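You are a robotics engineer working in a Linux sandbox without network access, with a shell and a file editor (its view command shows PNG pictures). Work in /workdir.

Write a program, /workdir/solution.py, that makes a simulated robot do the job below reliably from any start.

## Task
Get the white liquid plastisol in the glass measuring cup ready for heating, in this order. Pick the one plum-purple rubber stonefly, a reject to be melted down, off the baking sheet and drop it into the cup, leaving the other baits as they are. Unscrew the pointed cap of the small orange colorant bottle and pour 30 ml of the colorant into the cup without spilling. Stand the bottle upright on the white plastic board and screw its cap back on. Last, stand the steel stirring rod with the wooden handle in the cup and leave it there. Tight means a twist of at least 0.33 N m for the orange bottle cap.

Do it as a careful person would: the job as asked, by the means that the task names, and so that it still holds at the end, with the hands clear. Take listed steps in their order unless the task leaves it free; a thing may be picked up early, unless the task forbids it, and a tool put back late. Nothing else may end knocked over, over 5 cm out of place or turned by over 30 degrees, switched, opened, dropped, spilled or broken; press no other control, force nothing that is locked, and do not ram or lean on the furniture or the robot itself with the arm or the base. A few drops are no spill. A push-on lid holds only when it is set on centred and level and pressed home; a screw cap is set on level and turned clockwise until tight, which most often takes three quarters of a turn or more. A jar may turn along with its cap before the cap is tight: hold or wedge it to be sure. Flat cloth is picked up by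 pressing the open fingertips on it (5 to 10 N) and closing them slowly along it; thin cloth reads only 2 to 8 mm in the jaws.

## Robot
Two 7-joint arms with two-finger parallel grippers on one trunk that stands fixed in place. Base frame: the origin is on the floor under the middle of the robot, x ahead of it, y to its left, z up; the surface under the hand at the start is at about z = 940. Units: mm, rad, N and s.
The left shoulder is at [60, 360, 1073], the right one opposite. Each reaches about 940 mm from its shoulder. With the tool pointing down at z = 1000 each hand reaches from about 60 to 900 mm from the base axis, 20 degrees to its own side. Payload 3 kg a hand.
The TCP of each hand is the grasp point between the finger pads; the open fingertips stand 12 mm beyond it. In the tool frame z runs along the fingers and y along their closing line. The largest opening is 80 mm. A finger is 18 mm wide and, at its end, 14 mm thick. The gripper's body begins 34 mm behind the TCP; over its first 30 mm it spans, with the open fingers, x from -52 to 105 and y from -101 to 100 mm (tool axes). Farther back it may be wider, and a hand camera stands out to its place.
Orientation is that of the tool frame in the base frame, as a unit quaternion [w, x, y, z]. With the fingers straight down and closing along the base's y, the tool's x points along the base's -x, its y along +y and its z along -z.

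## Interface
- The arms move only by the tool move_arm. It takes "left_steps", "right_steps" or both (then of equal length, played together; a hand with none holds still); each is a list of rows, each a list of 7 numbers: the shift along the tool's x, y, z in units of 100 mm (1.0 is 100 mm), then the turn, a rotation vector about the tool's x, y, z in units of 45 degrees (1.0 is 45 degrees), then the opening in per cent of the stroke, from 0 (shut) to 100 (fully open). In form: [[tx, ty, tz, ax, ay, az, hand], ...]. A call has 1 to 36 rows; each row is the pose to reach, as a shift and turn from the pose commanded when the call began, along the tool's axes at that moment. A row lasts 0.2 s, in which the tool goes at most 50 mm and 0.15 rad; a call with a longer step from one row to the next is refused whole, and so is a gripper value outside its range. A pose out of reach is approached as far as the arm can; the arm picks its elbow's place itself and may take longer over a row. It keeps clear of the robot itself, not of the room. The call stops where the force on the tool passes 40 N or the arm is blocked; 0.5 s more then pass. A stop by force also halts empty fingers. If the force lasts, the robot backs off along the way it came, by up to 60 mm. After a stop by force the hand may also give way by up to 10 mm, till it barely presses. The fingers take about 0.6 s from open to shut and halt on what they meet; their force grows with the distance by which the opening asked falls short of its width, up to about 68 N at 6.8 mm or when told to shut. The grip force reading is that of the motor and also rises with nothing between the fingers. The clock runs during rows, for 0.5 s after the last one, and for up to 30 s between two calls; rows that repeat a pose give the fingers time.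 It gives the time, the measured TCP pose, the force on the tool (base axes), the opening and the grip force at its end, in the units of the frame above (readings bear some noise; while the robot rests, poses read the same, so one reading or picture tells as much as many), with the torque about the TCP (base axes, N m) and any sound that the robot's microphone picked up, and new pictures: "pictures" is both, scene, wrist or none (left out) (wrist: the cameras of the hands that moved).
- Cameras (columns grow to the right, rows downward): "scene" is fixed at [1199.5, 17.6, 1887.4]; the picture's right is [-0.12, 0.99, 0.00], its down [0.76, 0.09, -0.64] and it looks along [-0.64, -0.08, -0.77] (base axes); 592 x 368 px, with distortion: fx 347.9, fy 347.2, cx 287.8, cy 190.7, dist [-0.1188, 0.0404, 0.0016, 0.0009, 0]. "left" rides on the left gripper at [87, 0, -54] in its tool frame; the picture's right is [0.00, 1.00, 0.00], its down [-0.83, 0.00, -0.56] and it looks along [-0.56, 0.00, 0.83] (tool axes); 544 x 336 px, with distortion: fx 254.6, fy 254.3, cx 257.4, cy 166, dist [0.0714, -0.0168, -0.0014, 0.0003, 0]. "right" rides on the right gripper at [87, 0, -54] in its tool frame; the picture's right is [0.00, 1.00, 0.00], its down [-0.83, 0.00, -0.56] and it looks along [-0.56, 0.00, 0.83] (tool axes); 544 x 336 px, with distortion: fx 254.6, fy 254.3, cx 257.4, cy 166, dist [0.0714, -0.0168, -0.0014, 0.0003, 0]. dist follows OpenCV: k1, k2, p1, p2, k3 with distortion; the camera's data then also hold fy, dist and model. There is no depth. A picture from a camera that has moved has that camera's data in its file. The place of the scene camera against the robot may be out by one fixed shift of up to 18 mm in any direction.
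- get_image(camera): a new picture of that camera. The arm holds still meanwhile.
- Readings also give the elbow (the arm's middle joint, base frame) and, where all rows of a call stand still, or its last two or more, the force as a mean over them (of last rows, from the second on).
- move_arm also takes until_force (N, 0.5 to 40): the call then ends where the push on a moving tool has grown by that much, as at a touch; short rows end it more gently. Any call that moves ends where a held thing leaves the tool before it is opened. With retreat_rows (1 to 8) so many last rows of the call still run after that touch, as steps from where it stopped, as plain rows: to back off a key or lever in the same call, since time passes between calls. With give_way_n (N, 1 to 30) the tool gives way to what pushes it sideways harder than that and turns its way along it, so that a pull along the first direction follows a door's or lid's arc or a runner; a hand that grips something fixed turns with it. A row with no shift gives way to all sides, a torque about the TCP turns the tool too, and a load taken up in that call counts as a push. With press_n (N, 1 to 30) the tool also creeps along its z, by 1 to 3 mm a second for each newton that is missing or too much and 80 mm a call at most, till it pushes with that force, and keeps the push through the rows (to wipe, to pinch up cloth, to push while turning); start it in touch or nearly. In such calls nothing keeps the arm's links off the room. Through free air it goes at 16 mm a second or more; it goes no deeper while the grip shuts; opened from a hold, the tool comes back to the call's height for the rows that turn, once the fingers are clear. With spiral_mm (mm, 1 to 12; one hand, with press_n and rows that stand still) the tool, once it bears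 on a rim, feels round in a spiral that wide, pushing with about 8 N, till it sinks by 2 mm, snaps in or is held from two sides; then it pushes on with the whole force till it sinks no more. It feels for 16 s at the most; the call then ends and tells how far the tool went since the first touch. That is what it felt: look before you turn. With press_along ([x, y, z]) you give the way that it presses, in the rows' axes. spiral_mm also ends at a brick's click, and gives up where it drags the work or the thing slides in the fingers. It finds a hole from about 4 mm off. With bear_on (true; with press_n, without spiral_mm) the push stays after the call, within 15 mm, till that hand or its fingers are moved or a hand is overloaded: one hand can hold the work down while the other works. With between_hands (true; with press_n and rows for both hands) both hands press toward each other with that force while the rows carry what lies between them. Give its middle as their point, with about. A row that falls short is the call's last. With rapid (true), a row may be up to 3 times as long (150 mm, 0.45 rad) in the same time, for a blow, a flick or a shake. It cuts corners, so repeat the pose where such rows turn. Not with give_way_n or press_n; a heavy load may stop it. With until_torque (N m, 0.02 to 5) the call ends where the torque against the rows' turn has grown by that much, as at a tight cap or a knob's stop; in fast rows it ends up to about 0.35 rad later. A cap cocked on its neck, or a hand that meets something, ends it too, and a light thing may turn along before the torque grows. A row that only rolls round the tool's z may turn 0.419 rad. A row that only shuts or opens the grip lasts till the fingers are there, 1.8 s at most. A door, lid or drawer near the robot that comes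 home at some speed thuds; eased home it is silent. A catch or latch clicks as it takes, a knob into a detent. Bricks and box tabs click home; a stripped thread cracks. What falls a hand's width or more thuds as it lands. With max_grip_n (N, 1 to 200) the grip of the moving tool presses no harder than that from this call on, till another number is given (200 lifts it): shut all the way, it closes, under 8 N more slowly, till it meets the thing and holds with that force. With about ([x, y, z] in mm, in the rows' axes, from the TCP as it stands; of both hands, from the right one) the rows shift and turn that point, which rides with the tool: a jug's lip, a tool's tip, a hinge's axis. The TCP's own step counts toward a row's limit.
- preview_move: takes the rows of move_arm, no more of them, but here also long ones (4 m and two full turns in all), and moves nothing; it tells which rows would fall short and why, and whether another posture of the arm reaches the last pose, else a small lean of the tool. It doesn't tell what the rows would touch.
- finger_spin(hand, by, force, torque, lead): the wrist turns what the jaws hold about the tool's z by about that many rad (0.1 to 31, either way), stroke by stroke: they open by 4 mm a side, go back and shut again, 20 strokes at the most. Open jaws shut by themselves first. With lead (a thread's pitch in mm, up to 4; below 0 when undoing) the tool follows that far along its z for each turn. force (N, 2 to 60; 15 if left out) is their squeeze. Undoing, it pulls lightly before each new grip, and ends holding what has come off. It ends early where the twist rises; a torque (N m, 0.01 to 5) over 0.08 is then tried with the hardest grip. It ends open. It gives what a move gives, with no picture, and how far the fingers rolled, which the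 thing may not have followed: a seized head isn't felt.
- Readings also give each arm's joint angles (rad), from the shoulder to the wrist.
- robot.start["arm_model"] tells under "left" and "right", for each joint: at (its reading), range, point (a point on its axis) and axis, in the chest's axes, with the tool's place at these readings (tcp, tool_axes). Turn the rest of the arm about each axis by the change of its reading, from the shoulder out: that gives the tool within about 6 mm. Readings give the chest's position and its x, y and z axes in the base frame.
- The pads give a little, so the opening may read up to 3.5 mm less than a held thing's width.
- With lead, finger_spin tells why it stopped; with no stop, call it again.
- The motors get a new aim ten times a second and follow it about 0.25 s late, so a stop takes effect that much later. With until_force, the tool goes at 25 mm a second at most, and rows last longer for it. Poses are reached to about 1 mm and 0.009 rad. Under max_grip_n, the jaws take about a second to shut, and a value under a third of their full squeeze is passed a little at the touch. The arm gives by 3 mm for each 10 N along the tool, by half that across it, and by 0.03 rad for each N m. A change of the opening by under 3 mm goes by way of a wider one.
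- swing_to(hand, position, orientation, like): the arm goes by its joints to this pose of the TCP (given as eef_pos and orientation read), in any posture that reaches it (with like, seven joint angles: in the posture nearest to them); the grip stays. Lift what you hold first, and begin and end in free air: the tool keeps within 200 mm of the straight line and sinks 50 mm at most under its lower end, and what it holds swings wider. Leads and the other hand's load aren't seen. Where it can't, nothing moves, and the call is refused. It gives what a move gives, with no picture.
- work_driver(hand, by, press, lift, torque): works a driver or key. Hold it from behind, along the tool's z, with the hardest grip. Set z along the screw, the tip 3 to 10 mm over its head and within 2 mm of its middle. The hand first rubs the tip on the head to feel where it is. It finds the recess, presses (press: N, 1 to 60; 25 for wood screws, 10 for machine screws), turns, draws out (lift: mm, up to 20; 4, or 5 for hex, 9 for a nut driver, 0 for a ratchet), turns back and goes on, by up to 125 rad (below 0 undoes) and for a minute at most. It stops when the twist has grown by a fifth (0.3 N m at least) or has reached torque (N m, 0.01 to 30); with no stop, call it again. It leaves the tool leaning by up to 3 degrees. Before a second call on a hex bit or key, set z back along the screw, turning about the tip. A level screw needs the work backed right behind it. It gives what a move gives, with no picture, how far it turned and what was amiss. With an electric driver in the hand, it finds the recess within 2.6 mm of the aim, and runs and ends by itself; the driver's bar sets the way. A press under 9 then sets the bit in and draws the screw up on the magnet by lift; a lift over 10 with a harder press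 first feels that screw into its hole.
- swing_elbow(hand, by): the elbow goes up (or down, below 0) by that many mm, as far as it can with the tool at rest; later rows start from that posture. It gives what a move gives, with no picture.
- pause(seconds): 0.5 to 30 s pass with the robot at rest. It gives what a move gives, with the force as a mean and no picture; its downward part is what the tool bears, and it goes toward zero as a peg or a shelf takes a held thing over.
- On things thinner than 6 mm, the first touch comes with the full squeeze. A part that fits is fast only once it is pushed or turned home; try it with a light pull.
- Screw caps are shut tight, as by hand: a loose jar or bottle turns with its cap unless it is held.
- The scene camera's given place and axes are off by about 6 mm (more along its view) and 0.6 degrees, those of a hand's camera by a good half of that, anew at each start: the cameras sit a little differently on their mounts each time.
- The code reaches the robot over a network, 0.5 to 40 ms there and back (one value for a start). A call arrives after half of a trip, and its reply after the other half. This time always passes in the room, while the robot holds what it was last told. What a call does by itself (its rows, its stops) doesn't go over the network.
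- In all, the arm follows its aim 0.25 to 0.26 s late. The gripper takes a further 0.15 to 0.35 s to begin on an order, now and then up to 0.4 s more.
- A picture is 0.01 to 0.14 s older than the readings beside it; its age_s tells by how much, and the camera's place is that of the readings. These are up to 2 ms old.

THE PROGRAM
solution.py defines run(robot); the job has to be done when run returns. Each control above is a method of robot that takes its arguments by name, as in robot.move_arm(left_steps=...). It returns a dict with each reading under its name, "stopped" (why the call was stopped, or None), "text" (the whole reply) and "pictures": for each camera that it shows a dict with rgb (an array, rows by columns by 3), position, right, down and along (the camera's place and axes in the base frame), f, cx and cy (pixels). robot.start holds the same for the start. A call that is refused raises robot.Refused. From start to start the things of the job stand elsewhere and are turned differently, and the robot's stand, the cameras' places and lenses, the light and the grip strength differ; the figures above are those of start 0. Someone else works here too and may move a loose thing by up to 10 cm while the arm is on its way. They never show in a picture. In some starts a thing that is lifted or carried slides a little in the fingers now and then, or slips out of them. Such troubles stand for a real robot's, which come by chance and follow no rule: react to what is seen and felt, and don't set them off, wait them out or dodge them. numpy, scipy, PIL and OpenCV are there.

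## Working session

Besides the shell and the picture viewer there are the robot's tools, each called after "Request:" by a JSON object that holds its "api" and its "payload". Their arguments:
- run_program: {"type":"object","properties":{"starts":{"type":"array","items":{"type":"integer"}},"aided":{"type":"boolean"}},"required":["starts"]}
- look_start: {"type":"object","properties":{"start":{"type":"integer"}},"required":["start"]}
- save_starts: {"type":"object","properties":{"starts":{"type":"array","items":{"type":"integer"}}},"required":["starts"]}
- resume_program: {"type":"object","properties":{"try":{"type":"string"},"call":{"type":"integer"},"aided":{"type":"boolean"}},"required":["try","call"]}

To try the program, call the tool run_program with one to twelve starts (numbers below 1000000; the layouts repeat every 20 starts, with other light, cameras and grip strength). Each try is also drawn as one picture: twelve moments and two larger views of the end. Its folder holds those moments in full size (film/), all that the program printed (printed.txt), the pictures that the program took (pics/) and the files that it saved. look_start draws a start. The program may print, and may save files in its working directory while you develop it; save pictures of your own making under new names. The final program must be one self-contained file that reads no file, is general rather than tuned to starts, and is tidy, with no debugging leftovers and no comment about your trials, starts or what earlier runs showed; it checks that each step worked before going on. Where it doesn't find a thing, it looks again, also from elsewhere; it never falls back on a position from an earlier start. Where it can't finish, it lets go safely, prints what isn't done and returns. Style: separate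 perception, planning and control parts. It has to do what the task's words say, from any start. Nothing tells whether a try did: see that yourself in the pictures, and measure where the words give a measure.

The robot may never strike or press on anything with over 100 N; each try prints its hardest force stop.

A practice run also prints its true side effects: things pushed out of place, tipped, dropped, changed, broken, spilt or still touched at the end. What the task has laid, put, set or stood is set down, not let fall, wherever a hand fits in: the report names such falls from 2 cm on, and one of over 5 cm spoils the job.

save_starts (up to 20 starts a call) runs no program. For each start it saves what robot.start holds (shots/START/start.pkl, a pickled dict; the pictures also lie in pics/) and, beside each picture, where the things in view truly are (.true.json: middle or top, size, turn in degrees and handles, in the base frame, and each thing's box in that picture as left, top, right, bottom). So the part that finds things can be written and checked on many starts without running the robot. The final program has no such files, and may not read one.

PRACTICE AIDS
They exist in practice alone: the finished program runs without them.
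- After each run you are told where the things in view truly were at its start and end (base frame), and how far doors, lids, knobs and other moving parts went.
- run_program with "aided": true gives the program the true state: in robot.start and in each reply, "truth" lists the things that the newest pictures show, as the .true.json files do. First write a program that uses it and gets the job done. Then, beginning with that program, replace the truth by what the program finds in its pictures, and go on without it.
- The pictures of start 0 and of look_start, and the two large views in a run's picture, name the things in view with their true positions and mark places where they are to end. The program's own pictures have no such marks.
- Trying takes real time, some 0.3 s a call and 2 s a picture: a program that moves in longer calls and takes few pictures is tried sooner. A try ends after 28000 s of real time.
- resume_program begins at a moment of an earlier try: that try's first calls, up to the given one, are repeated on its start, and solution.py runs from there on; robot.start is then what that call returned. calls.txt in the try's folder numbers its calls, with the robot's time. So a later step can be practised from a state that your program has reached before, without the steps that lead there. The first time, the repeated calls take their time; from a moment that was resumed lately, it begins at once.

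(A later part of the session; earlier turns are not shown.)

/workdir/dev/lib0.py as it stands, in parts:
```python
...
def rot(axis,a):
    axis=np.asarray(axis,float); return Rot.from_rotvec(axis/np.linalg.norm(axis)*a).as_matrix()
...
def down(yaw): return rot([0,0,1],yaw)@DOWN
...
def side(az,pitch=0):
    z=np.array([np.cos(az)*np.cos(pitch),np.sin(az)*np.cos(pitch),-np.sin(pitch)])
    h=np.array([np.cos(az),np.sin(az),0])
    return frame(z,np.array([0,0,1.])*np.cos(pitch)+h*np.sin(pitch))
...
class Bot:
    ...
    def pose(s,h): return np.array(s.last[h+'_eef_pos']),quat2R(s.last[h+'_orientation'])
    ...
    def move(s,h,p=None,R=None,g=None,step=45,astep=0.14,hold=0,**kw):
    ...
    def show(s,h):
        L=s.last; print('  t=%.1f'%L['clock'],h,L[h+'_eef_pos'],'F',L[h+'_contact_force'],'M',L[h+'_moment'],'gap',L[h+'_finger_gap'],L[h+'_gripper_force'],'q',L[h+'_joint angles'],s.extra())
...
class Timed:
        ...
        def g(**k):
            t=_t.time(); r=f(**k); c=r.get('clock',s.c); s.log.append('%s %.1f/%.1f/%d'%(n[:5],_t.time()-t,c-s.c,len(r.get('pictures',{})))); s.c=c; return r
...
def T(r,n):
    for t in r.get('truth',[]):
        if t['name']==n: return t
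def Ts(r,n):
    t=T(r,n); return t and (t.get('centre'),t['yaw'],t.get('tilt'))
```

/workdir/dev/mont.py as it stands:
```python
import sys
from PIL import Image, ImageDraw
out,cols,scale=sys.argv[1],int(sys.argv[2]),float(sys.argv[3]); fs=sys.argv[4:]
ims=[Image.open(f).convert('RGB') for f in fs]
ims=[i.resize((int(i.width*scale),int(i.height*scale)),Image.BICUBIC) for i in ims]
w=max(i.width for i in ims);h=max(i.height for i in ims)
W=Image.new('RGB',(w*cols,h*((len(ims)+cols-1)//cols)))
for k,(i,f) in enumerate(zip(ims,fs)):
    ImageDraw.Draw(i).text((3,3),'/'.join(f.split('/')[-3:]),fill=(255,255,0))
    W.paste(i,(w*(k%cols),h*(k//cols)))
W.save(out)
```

View /tmp/m1.png

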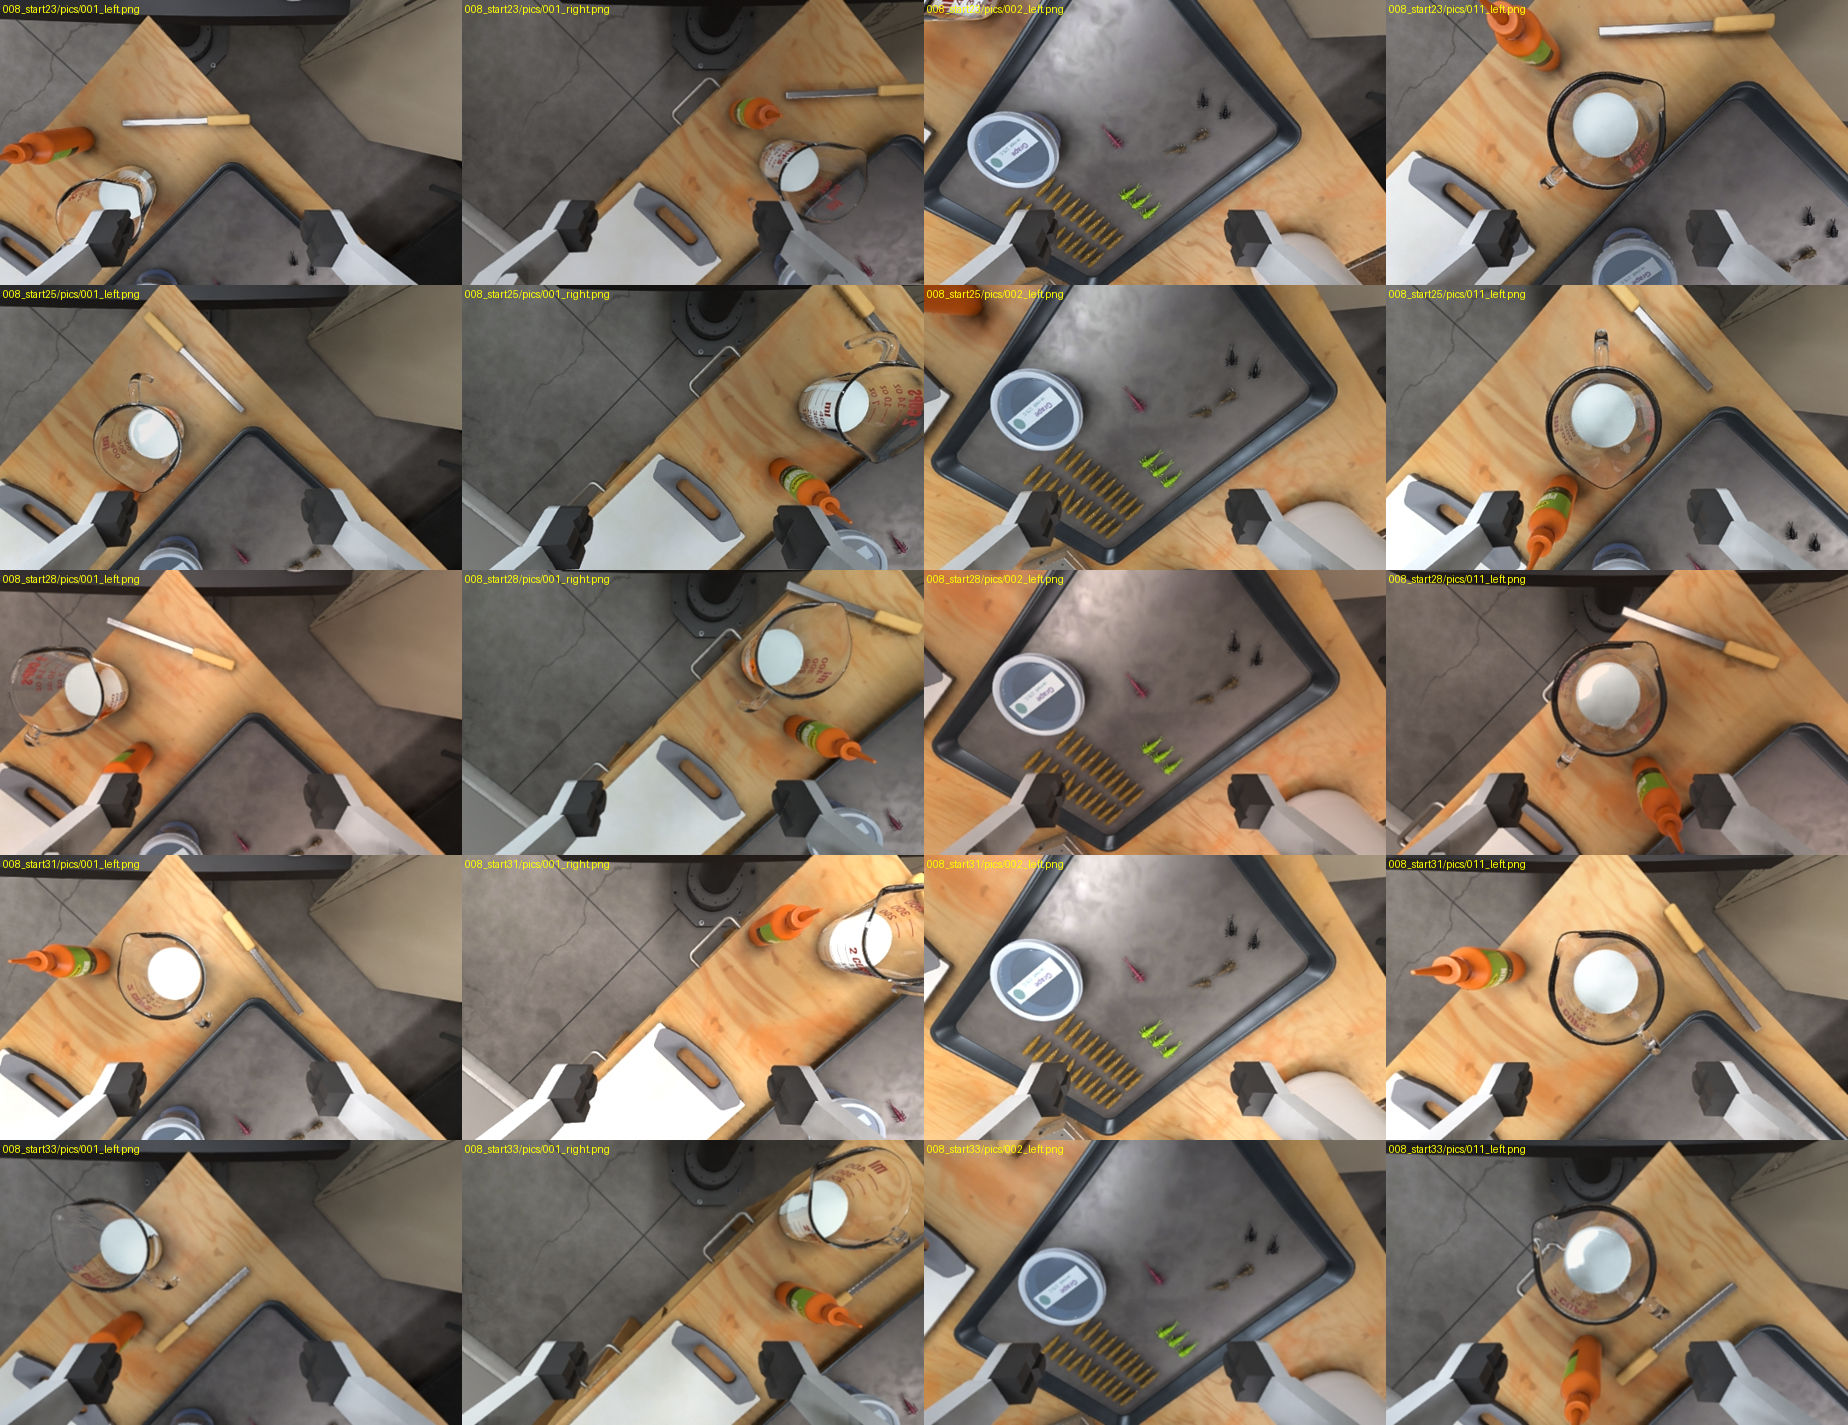

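```bash
cd /workdir; cat runs/006_start0/solution.py; tail -30 runs/006_start0/calls.txt; tail -30 runs/006_start0/printed.txt | cut -c1-400; cat runs/004_start0/solution.py
```

```text
import sys,time,pickle; sys.path.insert(0,'/workdir/dev')
from lib0 import *
def run(robot):
    robot=Timed(robot)
    b=Bot(robot)
    p,R=b.cmd['right']
    b.move('right',p+[0,0,40],step=15)
    b.move('right',R=down(np.radians(120)),astep=.4)
    b.move('right',[640,-400,1250]); b.show('right')
    cup=np.array([459.6,-60,0])
    az=np.radians(-125); h=np.array([np.cos(az),np.sin(az),0])
    def pose(th,z=None,back=0):
        R=side(az,np.radians(th)); t=np.radians(th)
        p=cup-h*back-R@np.array([69,0,9.]); p[2]=z or max(1102,1072+57*np.cos(t)+22*np.sin(t))
        return p,R
    def weigh():
        w=[robot.pause(seconds=30)['left_mean force'][2] for k in range(4)]; print('W',w,np.mean(w))
    def views():
        for th,z,bk in ((25,1150,140),(55,1260,90),(78,1250,0),(78,1102,0)):
            b.move('left',*pose(th,z,bk),hold=2,pictures='wrist')
    b.move('left',b.cmd['left'][0]+[0,0,40])
    views(); weigh()
    for th in (83,85,87,88,88,88,89,89):
        b.move('left',*pose(th),astep=0.02,hold=4,pictures='wrist'); print(th,b.last['clock'])
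    b.move('left',*pose(78),astep=.1,hold=2,pictures='wrist')
    weigh(); views()
    b.move('left',*pose(0,1170,60))
    sp=np.array([778,-297])+np.array([.7071,-.7071])*-70+np.array([.7071,.7071])*40
    R=side(np.radians(-52),np.radians(0))
    b.move('left',[*sp,1120],R,pictures='wrist'); b.show('left')
    b.move('left',[*sp,1020]); b.show('left')
    b.move('left',[*sp,1000],until_force=4,pictures='both'); b.show('left'); print(Ts(b.last,'orange colorant bottle'))
    print(robot.log)
27 57.3 s move_arm
28 60.0 s move_arm
29 61.8 s move_arm
30 63.3 s move_arm
31 65.0 s move_arm
32 95.6 s pause
33 126.1 s pause
34 156.6 s pause
35 187.2 s pause
36 189.5 s move_arm
37 191.2 s move_arm
38 193.0 s move_arm
39 194.5 s move_arm
40 196.1 s move_arm
41 197.6 s move_arm
42 199.2 s move_arm
43 200.7 s move_arm
44 202.1 s move_arm
45 232.6 s pause
46 263.1 s pause
47 293.6 s pause
48 324.2 s pause
49 326.5 s move_arm
50 328.3 s move_arm
51 329.8 s move_arm
52 331.6 s move_arm
53 334.1 s move_arm
54 337.0 s move_arm
55 338.3 s move_arm
56 339.8 s move_arm
  t=56.5 right [639.6, -401.0, 1251.2] F [0.6, 0.3, 0.0] M [0.02, -0.01, -0.01] gap 22.8 66.5 q [-0.225, 0.082, 0.164, 1.504, -0.012, 1.557, -2.162] ["right joints allow a turn about the tool's z of: [4.189, -1.396]"]
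W [-1.03, -1.07, -1.06, -1.11] -1.0675000000000001
83 189.5
85 191.2
87 193.0
88 194.5
88 196.1
88 197.6
89 199.2
89 200.7
W [-1.0, -1.01, -0.97, -0.98] -0.9899999999999999
  t=337.0 left [757.1, -220.5, 1120.0] F [0.2, 0.2, -2.2] M [-0.02, 0.0, -0.01] gap 42.3 63.8 q [0.679, 0.916, 0.056, 0.894, 2.433, 0.3, 0.639] ["left joints allow a turn about the tool's z of: [4.887, -1.92]"]
  t=338.3 left [756.8, -220.0, 1020.4] F [0.4, 0.7, -0.5] M [0.01, 0.04, 0.04] gap 42.3 63.6 q [0.679, 0.998, 0.014, 0.979, 2.627, 0.459, 0.456] ["left joints allow a turn about the tool's z of: [4.538, -2.443]"]
MOVE stopped/short stopped in row 1 (left hand): the force on the tool changed by as much as was asked; the commanded pose now lies on the row's line, as far along as the tool got [ 756.4 -220.2 1007.9] [ 756.787 -219.219 1000.   ] ["left joints allow a turn about the tool's z of: [4.363, -2.443]", "stopped in row 1 (left hand): the force on the tool changed by as much as was asked; the commanded 
  t=339.8 left [756.4, -220.2, 1007.9] F [-0.5, 1.2, -1.2] M [-0.02, 0.0, -0.01] gap 42.3 63.8 q [0.675, 1.016, 0.017, 0.977, 2.639, 0.473, 0.438] ["left joints allow a turn about the tool's z of: [4.363, -2.443]", "stopped in row 1 (left hand): the force on the tool changed by as much as was asked; the commanded pose now lies on the row's line, as far along as the tool got"]
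([756.0, -220.0, 1014.0], -165.0, 1)
['move_ 2.9/1.2/0', 'move_ 4.6/1.6/0', 'move_ 4.5/1.5/0', 'move_ 1.6/0.8/0', 'move_ 23.5/2.7/1', 'move_ 14.0/1.8/1', 'move_ 14.5/1.5/1', 'move_ 18.6/1.7/1', 'pause 138.4/30.6/0', 'pause 60.7/30.5/0', 'pause 64.5/30.5/0', 'pause 66.1/30.6/0', 'move_ 21.1/2.3/1', 'move_ 24.1/1.7/1', 'move_ 48.9/1.8/1', 'move_ 48.9/1.5/1', 'move_ 42.5/1.6/1', 'move_ 17.9/1.5/1', 'move_ 10.4/1.6/1', 'move_ 6.9/1.5/1',
import sys,time; sys.path.insert(0,'/workdir/dev')
from lib0 import *
def T(r,n):
    for t in r.get('truth',[]):
        if t['name']==n: return t
def run(robot):
    b=Bot(robot)
    bot=np.array(T(robot.start,'orange colorant bottle')['centre'])
    b.move('left',[400,330,1300])
    b.move('right',[bot[0],bot[1],1140],down(np.radians(60)),g=60)
    b.move('right',[bot[0],bot[1],1071]); b.show('right')
    b.move('right',g=0,pictures='wrist'); b.show('right')
    b.move('right',[bot[0],bot[1],1200]); b.show('right')
    b.move('right',[712,-231,1200],down(np.radians(120)),pictures='wrist'); b.show('right')
    print(T(b.last,'orange colorant bottle'),T(b.last,'orange bottle cap'))
    K=Kin(robot.start,'left')
    R=side(np.radians(-60)); p=np.array([712,-231,1200-131+57.])
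    p0=p-R[:,2]*130+[0,0,30]
    q=K.ik(p0,R,np.array([0.65,0.6,0.078,1.4,2.4,0.7,0.474]));print(q)
    b.swing('left',p0,R,like=q); b.show('left')
    b.move('left',p-R[:,2]*70,pictures='wrist'); b.show('left')
    for dz in (20,10,0,-10):
        print(dz,robot.preview_move(left_steps=b.rows('left',p+[0,0,dz],R,100,step=10))['text'])
    b.move('left',p,step=15,pictures='both'); b.show('left'); b.show('right')
    b.move('left',g=0,pictures='wrist'); b.show('left'); b.show('right')
    for a in (-90,-60,-30,30,60,90):
        print(a,robot.preview_move(right_steps=b.rows('right',b.cmd['right'][0],down(np.radians(120+a)),0))['text'])
    b.last=robot.finger_spin(hand='right',by=-12,force=40,torque=1.0,lead=-3); b.show('right'); b.show('left')
    r=robot.get_image(camera='left'); print(T(r,'orange colorant bottle'),T(r,'orange bottle cap'))
    robot.get_image(camera='right')
```

```bash
cd /workdir; cat > solution.py <<'E'
import sys,time,pickle; sys.path.insert(0,'/workdir/dev')
from lib0 import *
def run(robot):
    robot=Timed(robot)
    b=Bot(robot)
    def tr(r=None):
        r=r or b.last; print('   bottle',Ts(r,'orange colorant bottle'),'cap',Ts(r,'orange bottle cap'))
    b.move('left',g=68,hold=2); b.move('left',g=0,hold=2,pictures='wrist'); b.show('left'); tr()
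    p=b.pose('left')[0]
    b.move('right',[p[0],p[1],1130],down(np.radians(128)),pictures='wrist'); tr()
    b.move('right',[p[0],p[1],1130],down(np.radians(128-70)),astep=.4,pictures='wrist'); tr()
    b.move('right',[p[0],p[1],1102],hold=1,pictures='wrist'); tr(robot.get_image(camera='left')); b.show('right')
    b.move('right',[p[0],p[1],1080],until_force=4,step=5,pictures='wrist'); b.show('right'); tr(robot.get_image(camera='left'))
    b.last=robot.finger_spin(hand='right',by=14,force=25,torque=0.5,lead=3); b.show('right'); b.show('left')
    tr(robot.get_image(camera='left'));robot.get_image(camera='right')
    print(robot.log)
E
```

```text
(no output)
```

Request:
{"api": "resume_program", "payload": {"try": "006_start0", "call": 56, "aided": true}}

```text
start 0: the program ran to its end; ended at 379 s after 11 calls; force stops 0; side effects: dropper orange is still touched; picture: runs/009_start0/film.png
truly, at the start (base frame, mm): plum stonefly middle [739.0, 183.0, 947.0], turned 37.0 degrees; measuring cup middle [469.0, -47.0, 998.0], turned -126.0 degrees; orange colorant bottle middle [546.0, 64.0, 1003.0], turned 126.0 degrees; white board top [778.0, -297.0, 950.0], turned -45.0 degrees; stirring rod middle [374.0, 105.0, 948.0], turned 45.0 degrees; orange bottle cap middle [546.0, 64.0, 1080.0], turned 126.0 degrees; black stonefly middle [675.0, 321.0, 947.0], turned 10.0 degrees; tub lid middle [738.0, 55.0, 999.0], turned -45.0 degrees; black stonefly middle [695.0, 357.0, 947.0], turned 5.0 degrees; brown stonefly middle [737.0, 324.0, 947.0], turned 125.0 degrees; brown stonefly middle [761.0, 288.0, 947.0], turned 105.0 degrees
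truly, at the end (base frame, mm): plum stonefly middle [739.0, 183.0, 947.0], turned 37.0 degrees; measuring cup middle [469.0, -47.0, 998.0], turned -126.0 degrees; orange colorant bottle middle [757.0, -220.0, 1014.0], turned -165.0 degrees; white board top [778.0, -297.0, 950.0], turned -45.0 degrees; stirring rod middle [374.0, 105.0, 948.0], turned 45.0 degrees; orange bottle cap middle [757.0, -220.0, 1091.0], turned -157.0 degrees; plastic board middle [778.0, -297.0, 945.0], turned -45.0 degrees; olive grub middle [874.0, -4.0, 949.0], turned -43.0 degrees; olive grub middle [888.0, 10.0, 949.0], turned -44.0 degrees; tub lid middle [738.0, 55.0, 999.0], turned -45.0 degrees; amber grub middle [807.0, 46.0, 949.0]; bait tub middle [738.0, 55.0, 974.0], turned -45.0 degrees; olive grub middle [903.0, 23.0, 949.0], turned -43.0 degrees; olive grub middle [832.0, 60.0, 949.0], turned -43.0 degrees; olive grub middle [917.0, 37.0, 949.0], turned -45.0 degrees; olive grub middle [846.0, 73.0, 949.0], turned -43.0 degrees
truly, parts that move: hook drawer slides from 0 (shut) to 300 (open) mm: 0 at the start, 0 to 0 on the way, 0 at the end; tool drawer slides from 0 (shut) to 300 (open) mm: 0 at the start, 0 to 0 on the way, 0 at the end
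eft [756.7, -219.7, 1007.9] F [0.5, -0.3, -0.3] M [0.03, 0.01, -0.01] gap 42.5 68.1 q [0.681, 1.016, 0.009, 0.979, 2.642, 0.475, 0.447] ["left joints allow a turn about the tool's z of: [4.363, -2.443]"]
   bottle ([757.0, -220.0, 1014.0], -165.0, 0) cap ([640.0, -401.0, 1260.0], 171.0, 1)
   bottle ([757.0, -220.0, 1014.0], -165.0, 0) cap ([757.0, -221.0, 1139.0], 178.0, 1)
   bottle ([757.0, -220.0, 1014.0], -165.0, 0) cap ([756.0, -221.0, 1139.0], 109.0, 1)
   bottle ([757.0, -220.0, 1014.0], -165.0, 0) cap ([757.0, -219.0, 1111.0], 108.0, 1)
  t=347.9 right [756.9, -219.7, 1101.6] F [0.3, -0.8, 0.3] M [0.01, -0.03, 0.01] gap 22.6 66.2 q [0.126, 0.531, 0.103, 1.243, -0.052, 1.372, -0.787] ["right joints allow a turn about the tool's z of: [2.967, -2.967]"]
MOVE stopped/short stopped in row 5 (right hand): the force on the tool changed by as much as was asked; the commanded pose now lies on the row's line, as far along as the tool got [ 757.2 -219.7 1084.8] [ 756.7 -219.7 1080. ] ["right joints allow a turn about the tool's z of: [2.967, -2.967]", "stopped in row 5 (right hand): the force on the tool changed by as much as was asked; the commanded pose now lies on the row's line, as far along as the tool got"]
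  t=349.7 right [757.2, -219.7, 1084.8] F [0.2, 0.2, 0.7] M [0.09, -0.06, -0.01] gap 22.6 65.9 q [0.124, 0.529, 0.103, 1.288, -0.051, 1.326, -0.789] ["right joints allow a turn about the tool's z of: [2.967, -2.967]", "stopped in row 5 (right hand): the force on the tool changed by as much as was asked; the commanded pose now lies on the row's line, as far along as the tool got"]
   bottle ([757.0, -220.0, 1014.0], -165.0, 0) cap ([757.0, -220.0, 1094.0], 108.0, 0)
  t=378.6 right [756.9, -220.2, 1081.8] F [0.1, 0.5, -0.8] M [-0.03, 0.01, 0.0] gap 36.7 0.1 q [0.305, 0.531, -0.147, 1.297, 0.077, 1.319, 1.136] ['fingers rolled: 5.061', 'strokes: 4', 'stopped: the twist at the wrist rose to the torque asked for']
  t=378.6 left [756.4, -219.8, 1007.8] F [0.2, 0.1, 0.2] M [0.01, 0.03, -0.04] gap 42.5 68.3 q [0.679, 1.016, 0.01, 0.979, 2.642, 0.475, 0.445] ['fingers rolled: 5.061', 'strokes: 4', 'stopped: the twist at the wrist rose to the torque asked for']
   bottle ([757.0, -220.0, 1014.0], -165.0, 0) cap ([757.0, -220.0, 1091.0], -157.0, 0)
['move_ 8.4/1.4/0', 'move_ 9.3/1.5/1', 'move_ 10.2/2.5/1', 'move_ 6.8/1.4/1', 'move_ 6.6/1.7/1', 'get_i 1.5/0.0/1', 'move_ 6.8/1.8/1', 'get_i 1.5/0.0/1', 'finge 84.3/28.9/0', 'get_i 2.2/0.0/1', 'get_i 1.2/0.0/1']
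```

```bash
cd /workdir; ls runs/009_start0/pics/*.png; python3 dev/mont.py /tmp/m1.png 3 1.1 $(ls runs/009_start0/pics/*.png | tail -9)
```

```text
runs/009_start0/pics/075_left.png
runs/009_start0/pics/075_scene.png
runs/009_start0/pics/077_left.png
runs/009_start0/pics/078_right.png
runs/009_start0/pics/079_right.png
runs/009_start0/pics/080_right.png
runs/009_start0/pics/081_left.png
runs/009_start0/pics/082_right.png
runs/009_start0/pics/083_left.png
runs/009_start0/pics/086_left.png
runs/009_start0/pics/087_right.png
```

View /tmp/m1.png

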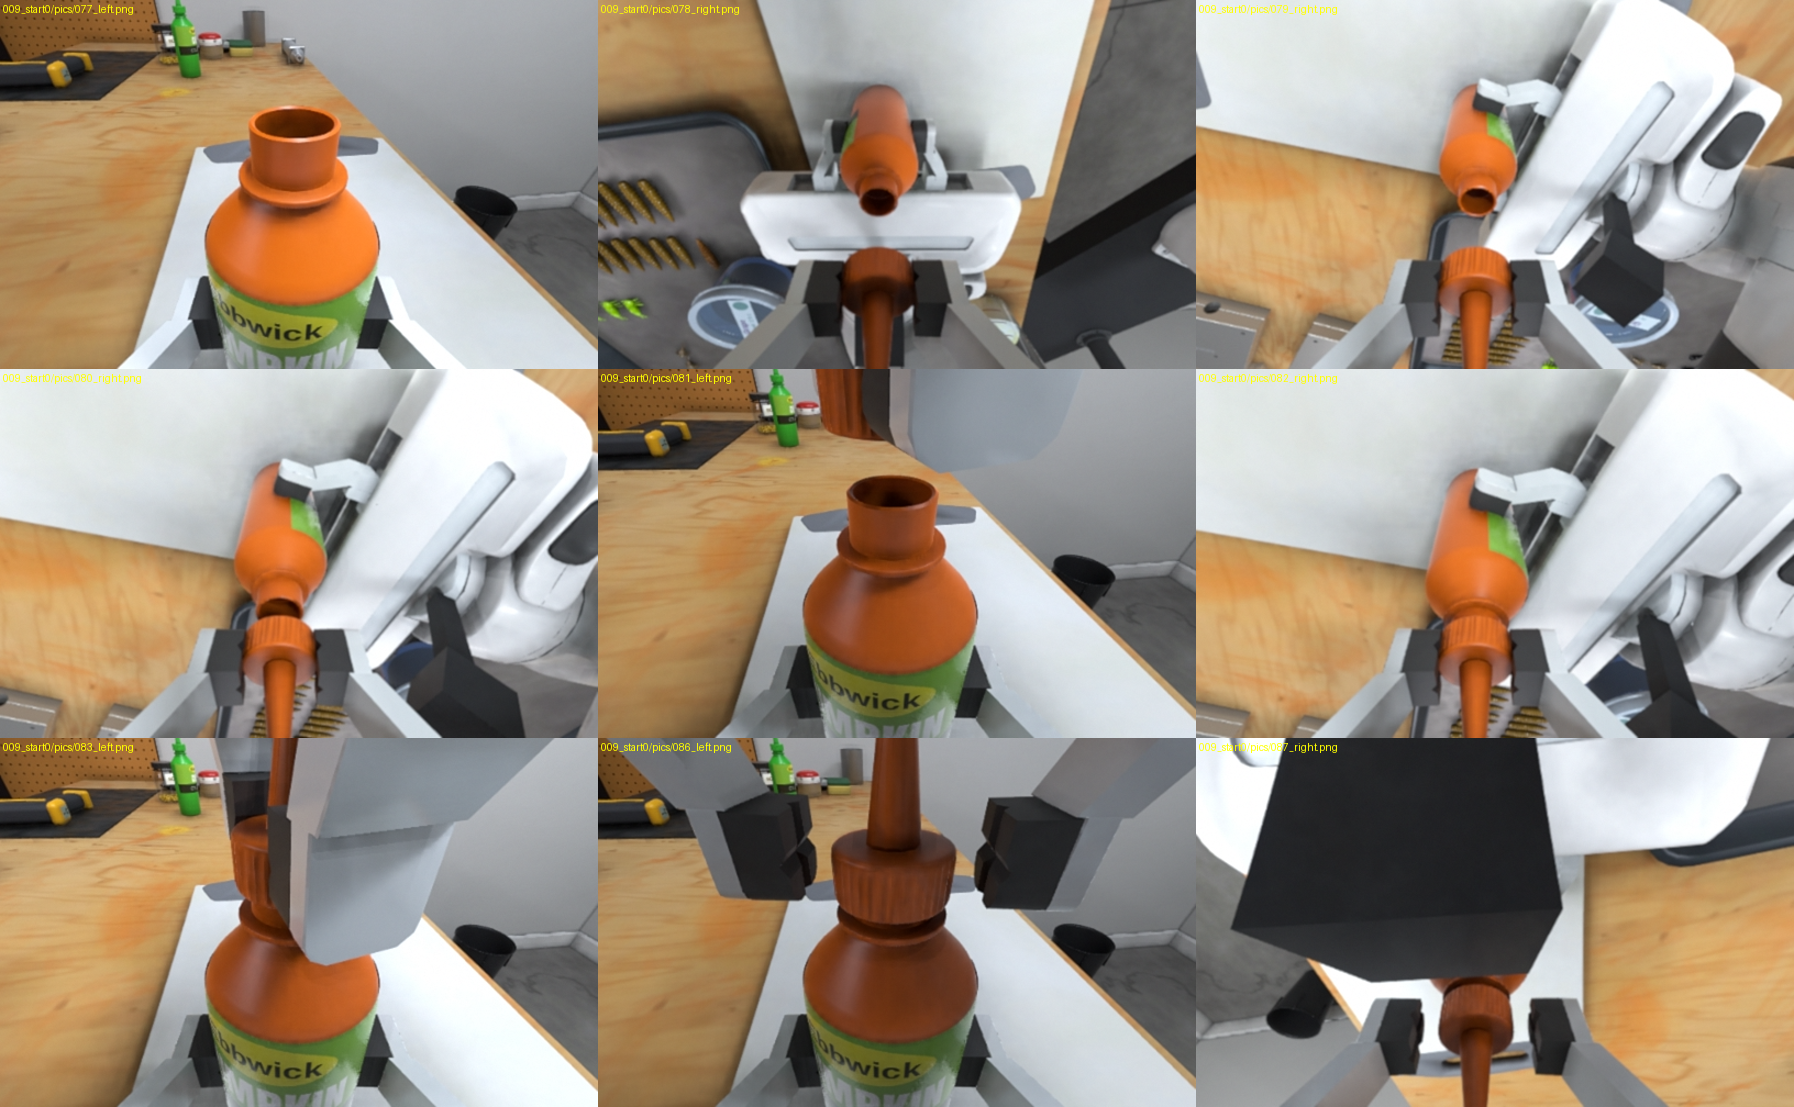

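```bash
cd /workdir; cat > solution.py <<'E'
import sys,time,pickle; sys.path.insert(0,'/workdir/dev')
from lib0 import *
def u(a): return np.array([np.cos(a),np.sin(a),0])
def run(robot):
    robot=Timed(robot)
    b=Bot(robot); TT={t['name']:t for t in robot.start['truth']}
    def tr(n,r=None):
        t=T(r or b.last,n); print('   ',n,t and {k:v for k,v in t.items() if k not in('name','box')})
    f=np.array(TT['plum stonefly']['centre']); cu=TT['measuring cup']; c=np.array(cu['centre'])+16*u(np.radians(cu['yaw']))
    b.move('right',[450,-380,1300])
    b.move('left',[f[0],f[1],1100],down(np.radians(48)),g=35)
    b.move('left',[f[0],f[1],1000],pictures='wrist')
    b.move('left',[f[0],f[1],965])
    b.move('left',[f[0],f[1],950],until_force=3,step=4); b.show('left')
    b.move('left',b.pose('left')[0]+[0,0,1.5],pictures='wrist')
    b.move('left',g=0,max_grip_n=15,pictures='wrist'); b.show('left'); tr('plum stonefly')
    b.move('left',[f[0],f[1],1110],step=30,pictures='wrist'); b.show('left'); tr('plum stonefly')
    b.move('left',[c[0],c[1],1110],pictures='wrist'); b.show('left'); tr('plum stonefly')
    b.move('left',[c[0],c[1],1029],step=20,until_force=5,pictures='wrist'); b.show('left')
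    b.move('left',g=35,hold=3,max_grip_n=200,pictures='wrist'); tr('plum stonefly')
    b.move('left',[c[0],c[1],1120],pictures='wrist'); tr('plum stonefly')
    R=down(np.radians(48))@rot([0,1,0],np.radians(30)); b.move('left',np.array([c[0],c[1],1200])-R@[87,0,-54],R,pictures='wrist'); tr('plum stonefly')
    ro=TT['stirring rod']; y=np.radians(ro['yaw']); g=np.array(ro['centre'])-u(y)*82
    tilt=np.radians(15); R=down(y)@rot([0,1,0],-tilt); print(R[:,2],u(y))
    b.move('left',[g[0],g[1],1150],R,g=45)
    b.move('left',[g[0],g[1],1030],pictures='wrist')
    b.move('left',[g[0],g[1],966])
    b.move('left',[g[0],g[1],945],until_force=3,step=4); b.show('left')
    b.move('left',b.pose('left')[0]+[0,0,1.5])
    b.move('left',g=0,pictures='wrist'); b.show('left'); tr('stirring rod')
    p,R=b.pose('left'); tip=R.T@(np.array(ro['centre'])+u(y)*111-p); print('tip',tip)
    b.move('left',[g[0],g[1],1150],step=25,pictures='both'); b.show('left'); tr('stirring rod')
    az=np.radians(-125); lean=np.radians(33)
    R=side(az,lean+tilt)
    tp=np.array([c[0],c[1],1080])-u(az)*0
    b.move('left',[g[0],g[1],1240])
    R0=side(az,np.radians(15)+tilt)
    b.move('left',tp-R0@tip,R0,pictures='both'); b.show('left'); tr('stirring rod')
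    tp=np.array([c[0],c[1],965])-u(az)*12
    b.move('left',tp-R0@tip,R0,step=20,pictures='both'); b.show('left')
    tp=np.array([c[0],c[1],955])-u(az)*27
    b.move('left',tp-R@tip,R,step=10,astep=.05,until_force=2,pictures='both'); b.show('left')
    b.move('left',b.cmd['left'][0]-[0,0,15],step=3,until_force=2,pictures='both'); b.show('left'); tr('stirring rod')
    b.move('left',g=45,hold=4,pictures='both'); tr('stirring rod')
    b.move('left',b.cmd['left'][0]-R[:,2]*70,step=20,pictures='both'); tr('stirring rod')
    b.last=robot.pause(seconds=2)
    tr('stirring rod',robot.get_image(camera='left'))
E
```

```text
(no output)
```

Request:
{"api": "run_program", "payload": {"starts": [0], "aided": true}}

```text
start 0: the program ran to its end; ended at 50 s after 29 calls; force stops 0; side effects: none; picture: runs/010_start0/film.png
truly, at the start (base frame, mm): plum stonefly middle [739.0, 183.0, 947.0], turned 37.0 degrees; measuring cup middle [469.0, -47.0, 998.0], turned -126.0 degrees; orange colorant bottle middle [546.0, 64.0, 1003.0], turned 126.0 degrees; white board top [778.0, -297.0, 950.0], turned -45.0 degrees; stirring rod middle [374.0, 105.0, 948.0], turned 45.0 degrees; orange bottle cap middle [546.0, 64.0, 1080.0], turned 126.0 degrees; black stonefly middle [675.0, 321.0, 947.0], turned 10.0 degrees; tub lid middle [738.0, 55.0, 999.0], turned -45.0 degrees; black stonefly middle [695.0, 357.0, 947.0], turned 5.0 degrees; brown stonefly middle [737.0, 324.0, 947.0], turned 125.0 degrees; brown stonefly middle [761.0, 288.0, 947.0], turned 105.0 degrees
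truly, at the end (base frame, mm): plum stonefly middle [715.0, 241.0, 947.0], turned -7.0 degrees; measuring cup middle [469.0, -47.0, 998.0], turned -126.0 degrees; orange colorant bottle middle [546.0, 64.0, 1003.0], turned 126.0 degrees; white board top [778.0, -297.0, 950.0], turned -45.0 degrees; stirring rod middle [438.0, -92.0, 1035.0], turned 56.0 degrees; orange bottle cap middle [546.0, 64.0, 1080.0], turned 126.0 degrees; hook drawer middle [553.0, -7.0, 835.0], slid to 0.0 (shut 0.0, open 300.0); tub lid middle [738.0, 55.0, 999.0], turned -45.0 degrees; plastisol puck middle [738.0, 55.0, 967.0], turned -45.0 degrees; bait tub middle [738.0, 55.0, 974.0], turned -45.0 degrees; amber grub middle [807.0, 46.0, 949.0]
truly, parts that move: hook drawer slides from 0 (shut) to 300 (open) mm: 0 at the start, 0 to 0 on the way, 0 at the end
.1 left [316.1, 47.2, 1150.0] F [-0.4, -0.4, -0.1] M [-0.03, 0.03, 0.01] gap 16.9 67.9 q [0.391, -0.538, 0.51, 2.34, -0.007, 1.297, 1.623] ["left joints allow a turn about the tool's z of: [6.283, -1.047]"]
    stirring rod {'centre': [375.0, 106.0, 1142.0], 'size': [222.0, 18.0, 16.0], 'yaw': 45.0, 'tilt': 0, 'foot_top_z': [1134.0, 1151.0]}
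  t=38.3 left [434.9, -94.7, 1269.3] F [-0.1, 0.4, -0.1] M [0.02, 0.01, 0.01] gap 16.9 68.2 q [0.361, 0.017, 0.225, 1.766, 1.049, 1.48, 1.374] ["left joints allow a turn about the tool's z of: [4.887, -0.698]"]
    stirring rod {'centre': [443.0, -83.0, 1187.0], 'size': [222.0, 18.0, 16.0], 'yaw': 54.0, 'tilt': 75, 'foot_top_z': [1078.0, 1297.0]}
  t=40.1 left [442.0, -85.1, 1153.2] F [0.1, 0.3, 0.5] M [0.0, -0.02, 0.05] gap 16.9 68.1 q [0.36, 0.077, 0.227, 1.951, 1.065, 1.36, 1.164] ["left joints allow a turn about the tool's z of: [4.712, -0.873]"]
  t=42.8 left [418.0, -118.0, 1121.4] F [-0.2, 0.0, 0.0] M [0.03, 0.0, 0.02] gap 16.9 67.8 q [0.457, 0.072, 0.291, 1.958, 0.792, 1.14, 1.353] ["left joints allow a turn about the tool's z of: [4.887, -0.698]"]
MOVE stopped/short stopped in row 4 (left hand): the force on the tool changed by as much as was asked; the commanded pose now lies on the row's line, as far along as the tool got [ 418.  -118.2 1115.3] [ 417.845 -118.935 1106.457] ["left joints allow a turn about the tool's z of: [4.887, -0.698]", "stopped in row 4 (left hand): the force on the tool changed by as much as was asked; the commanded pose now lies on the row's line, as far along as the tool got"]
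  t=44.2 left [418.0, -118.2, 1115.3] F [1.0, -1.3, -0.3] M [0.02, -0.03, 0.0] gap 16.9 67.8 q [0.459, 0.077, 0.293, 1.967, 0.794, 1.129, 1.342] ["left joints allow a turn about the tool's z of: [4.887, -0.698]", "stopped in row 4 (left hand): the force on the tool changed by as much as was asked; the commanded pose now lies on the row's line, as far along as the tool got"]
    stirring rod {'centre': [441.0, -86.0, 1042.0], 'size': [222.0, 18.0, 16.0], 'yaw': 55.0, 'tilt': 57, 'foot_top_z': [944.0, 1139.0]}
    stirring rod {'centre': [438.0, -92.0, 1035.0], 'size': [222.0, 18.0, 16.0], 'yaw': 56.0, 'tilt': 51, 'foot_top_z': [944.0, 1127.0]}
    stirring rod {'centre': [438.0, -92.0, 1035.0], 'size': [222.0, 18.0, 16.0], 'yaw': 56.0, 'tilt': 51, 'foot_top_z': [944.0, 1127.0]}
    stirring rod {'centre': [438.0, -92.0, 1035.0], 'size': [222.0, 18.0, 16.0], 'yaw': 56.0, 'tilt': 51, 'foot_top_z': [944.0, 1127.0]}
```

```bash
cd /workdir; head -16 runs/010_start0/printed.txt | cut -c1-220; ls runs/010_start0/pics/*.png | xargs -n1 basename | tr '\n' ' '; python3 dev/mont.py /tmp/m1.png 4 0.85 $(ls runs/010_start0/pics/*left.png | tail -n +2)
```

```text
MOVE stopped/short stopped in row 4 (left hand): the force on the tool changed by as much as was asked; the commanded pose now lies on the row's line, as far along as the tool got [739.7 183.  956.3] [739. 183. 950.] ["l
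  t=8.7 left [739.7, 183.0, 956.3] F [1.0, 0.8, 0.6] M [0.0, 0.05, -0.03] gap 28.1 0.0 q [0.159, 0.586, 0.119, 1.532, -0.079, 1.026, 1.136] ["left joints allow a turn about the tool's z of: [5.236, -1.047]", "stopped in 
  t=12.0 left [739.3, 182.8, 957.6] F [0.5, 0.1, 0.2] M [0.03, 0.03, 0.03] gap 0.0 34.5 q [0.159, 0.583, 0.119, 1.534, -0.079, 1.028, 1.136] ["left joints allow a turn about the tool's z of: [5.236, -1.047]"]
    plum stonefly {'centre': [715.0, 241.0, 947.0], 'size': [36.0, 8.0, 7.0], 'yaw': -7.0, 'tilt': 60, 'foot_top_z': [942.0, 953.0]}
  t=13.8 left [738.8, 183.3, 1108.9] F [-0.5, 0.0, -0.2] M [-0.03, 0.04, 0.01] gap 0.0 34.1 q [0.168, 0.487, 0.119, 1.293, -0.058, 1.363, 1.122] ["left joints allow a turn about the tool's z of: [5.061, -1.047]"]
    plum stonefly {'centre': [715.0, 241.0, 947.0], 'size': [36.0, 8.0, 7.0], 'yaw': -7.0, 'tilt': 60, 'foot_top_z': [942.0, 953.0]}
  t=16.1 left [460.1, -59.8, 1110.6] F [0.5, 0.5, 0.3] M [-0.03, 0.06, 0.0] gap 0.0 34.5 q [0.482, 0.073, 0.34, 1.88, -0.033, 1.192, 1.672] ["left joints allow a turn about the tool's z of: [5.236, -0.349]"]
    plum stonefly {'centre': [715.0, 241.0, 947.0], 'size': [36.0, 8.0, 7.0], 'yaw': -7.0, 'tilt': 60, 'foot_top_z': [942.0, 953.0]}
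  t=19.9 left [459.5, -60.1, 1029.6] F [0.4, 0.4, 0.1] M [0.02, -0.03, 0.0] gap 0.0 34.2 q [0.485, 0.143, 0.337, 2.009, -0.059, 0.998, 1.689] ["left joints allow a turn about the tool's z of: [5.411, -0.349]"]
    plum stonefly {'centre': [715.0, 241.0, 947.0], 'size': [36.0, 8.0, 7.0], 'yaw': -7.0, 'tilt': 60, 'foot_top_z': [942.0, 953.0]}
    plum stonefly {'centre': [715.0, 241.0, 947.0], 'size': [36.0, 8.0, 7.0], 'yaw': -7.0, 'tilt': 60, 'foot_top_z': [942.0, 953.0]}
    plum stonefly {'centre': [715.0, 241.0, 947.0], 'size': [36.0, 8.0, 7.0], 'yaw': -7.0, 'tilt': 60, 'foot_top_z': [942.0, 953.0]}
[ 0.183  0.183 -0.966] [0.707 0.707 0.   ]
MOVE stopped/short stopped in row 5 (left hand): the force on the tool changed by as much as was asked; the commanded pose now lies on the row's line, as far along as the tool got [314.8  46.8 954.2] [316.017  47.017 945
  t=29.9 left [314.8, 46.8, 954.2] F [0.6, -0.1, 1.1] M [0.01, 0.0, -0.01] gap 35.9 0.1 q [0.33, -0.272, 0.653, 2.649, -0.133, 0.761, 1.843] ["left joints allow a turn about the tool's z of: [5.585, -1.047]", "stopped in
  t=31.8 left [315.2, 46.9, 955.6] F [-0.1, -0.1, -0.5] M [-0.01, 0.02, -0.02] gap 16.9 67.6 q [0.33, -0.274, 0.649, 2.648, -0.131, 0.764, 1.84] ["left joints allow a turn about the tool's z of: [5.585, -1.047]"]
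000_left.png 000_right.png 000_scene.png 003_left.png 007_left.png 008_left.png 010_left.png 011_left.png 012_left.png 014_left.png 015_left.png 016_left.png 019_left.png 023_left.png 025_left.png 025_scene.png 027_left.png 027_scene.png 028_left.png 028_scene.png 029_left.png 029_scene.png 030_left.png 030_scene.png 031_left.png 031_scene.png 032_left.png 032_scene.png 034_left.png 
```

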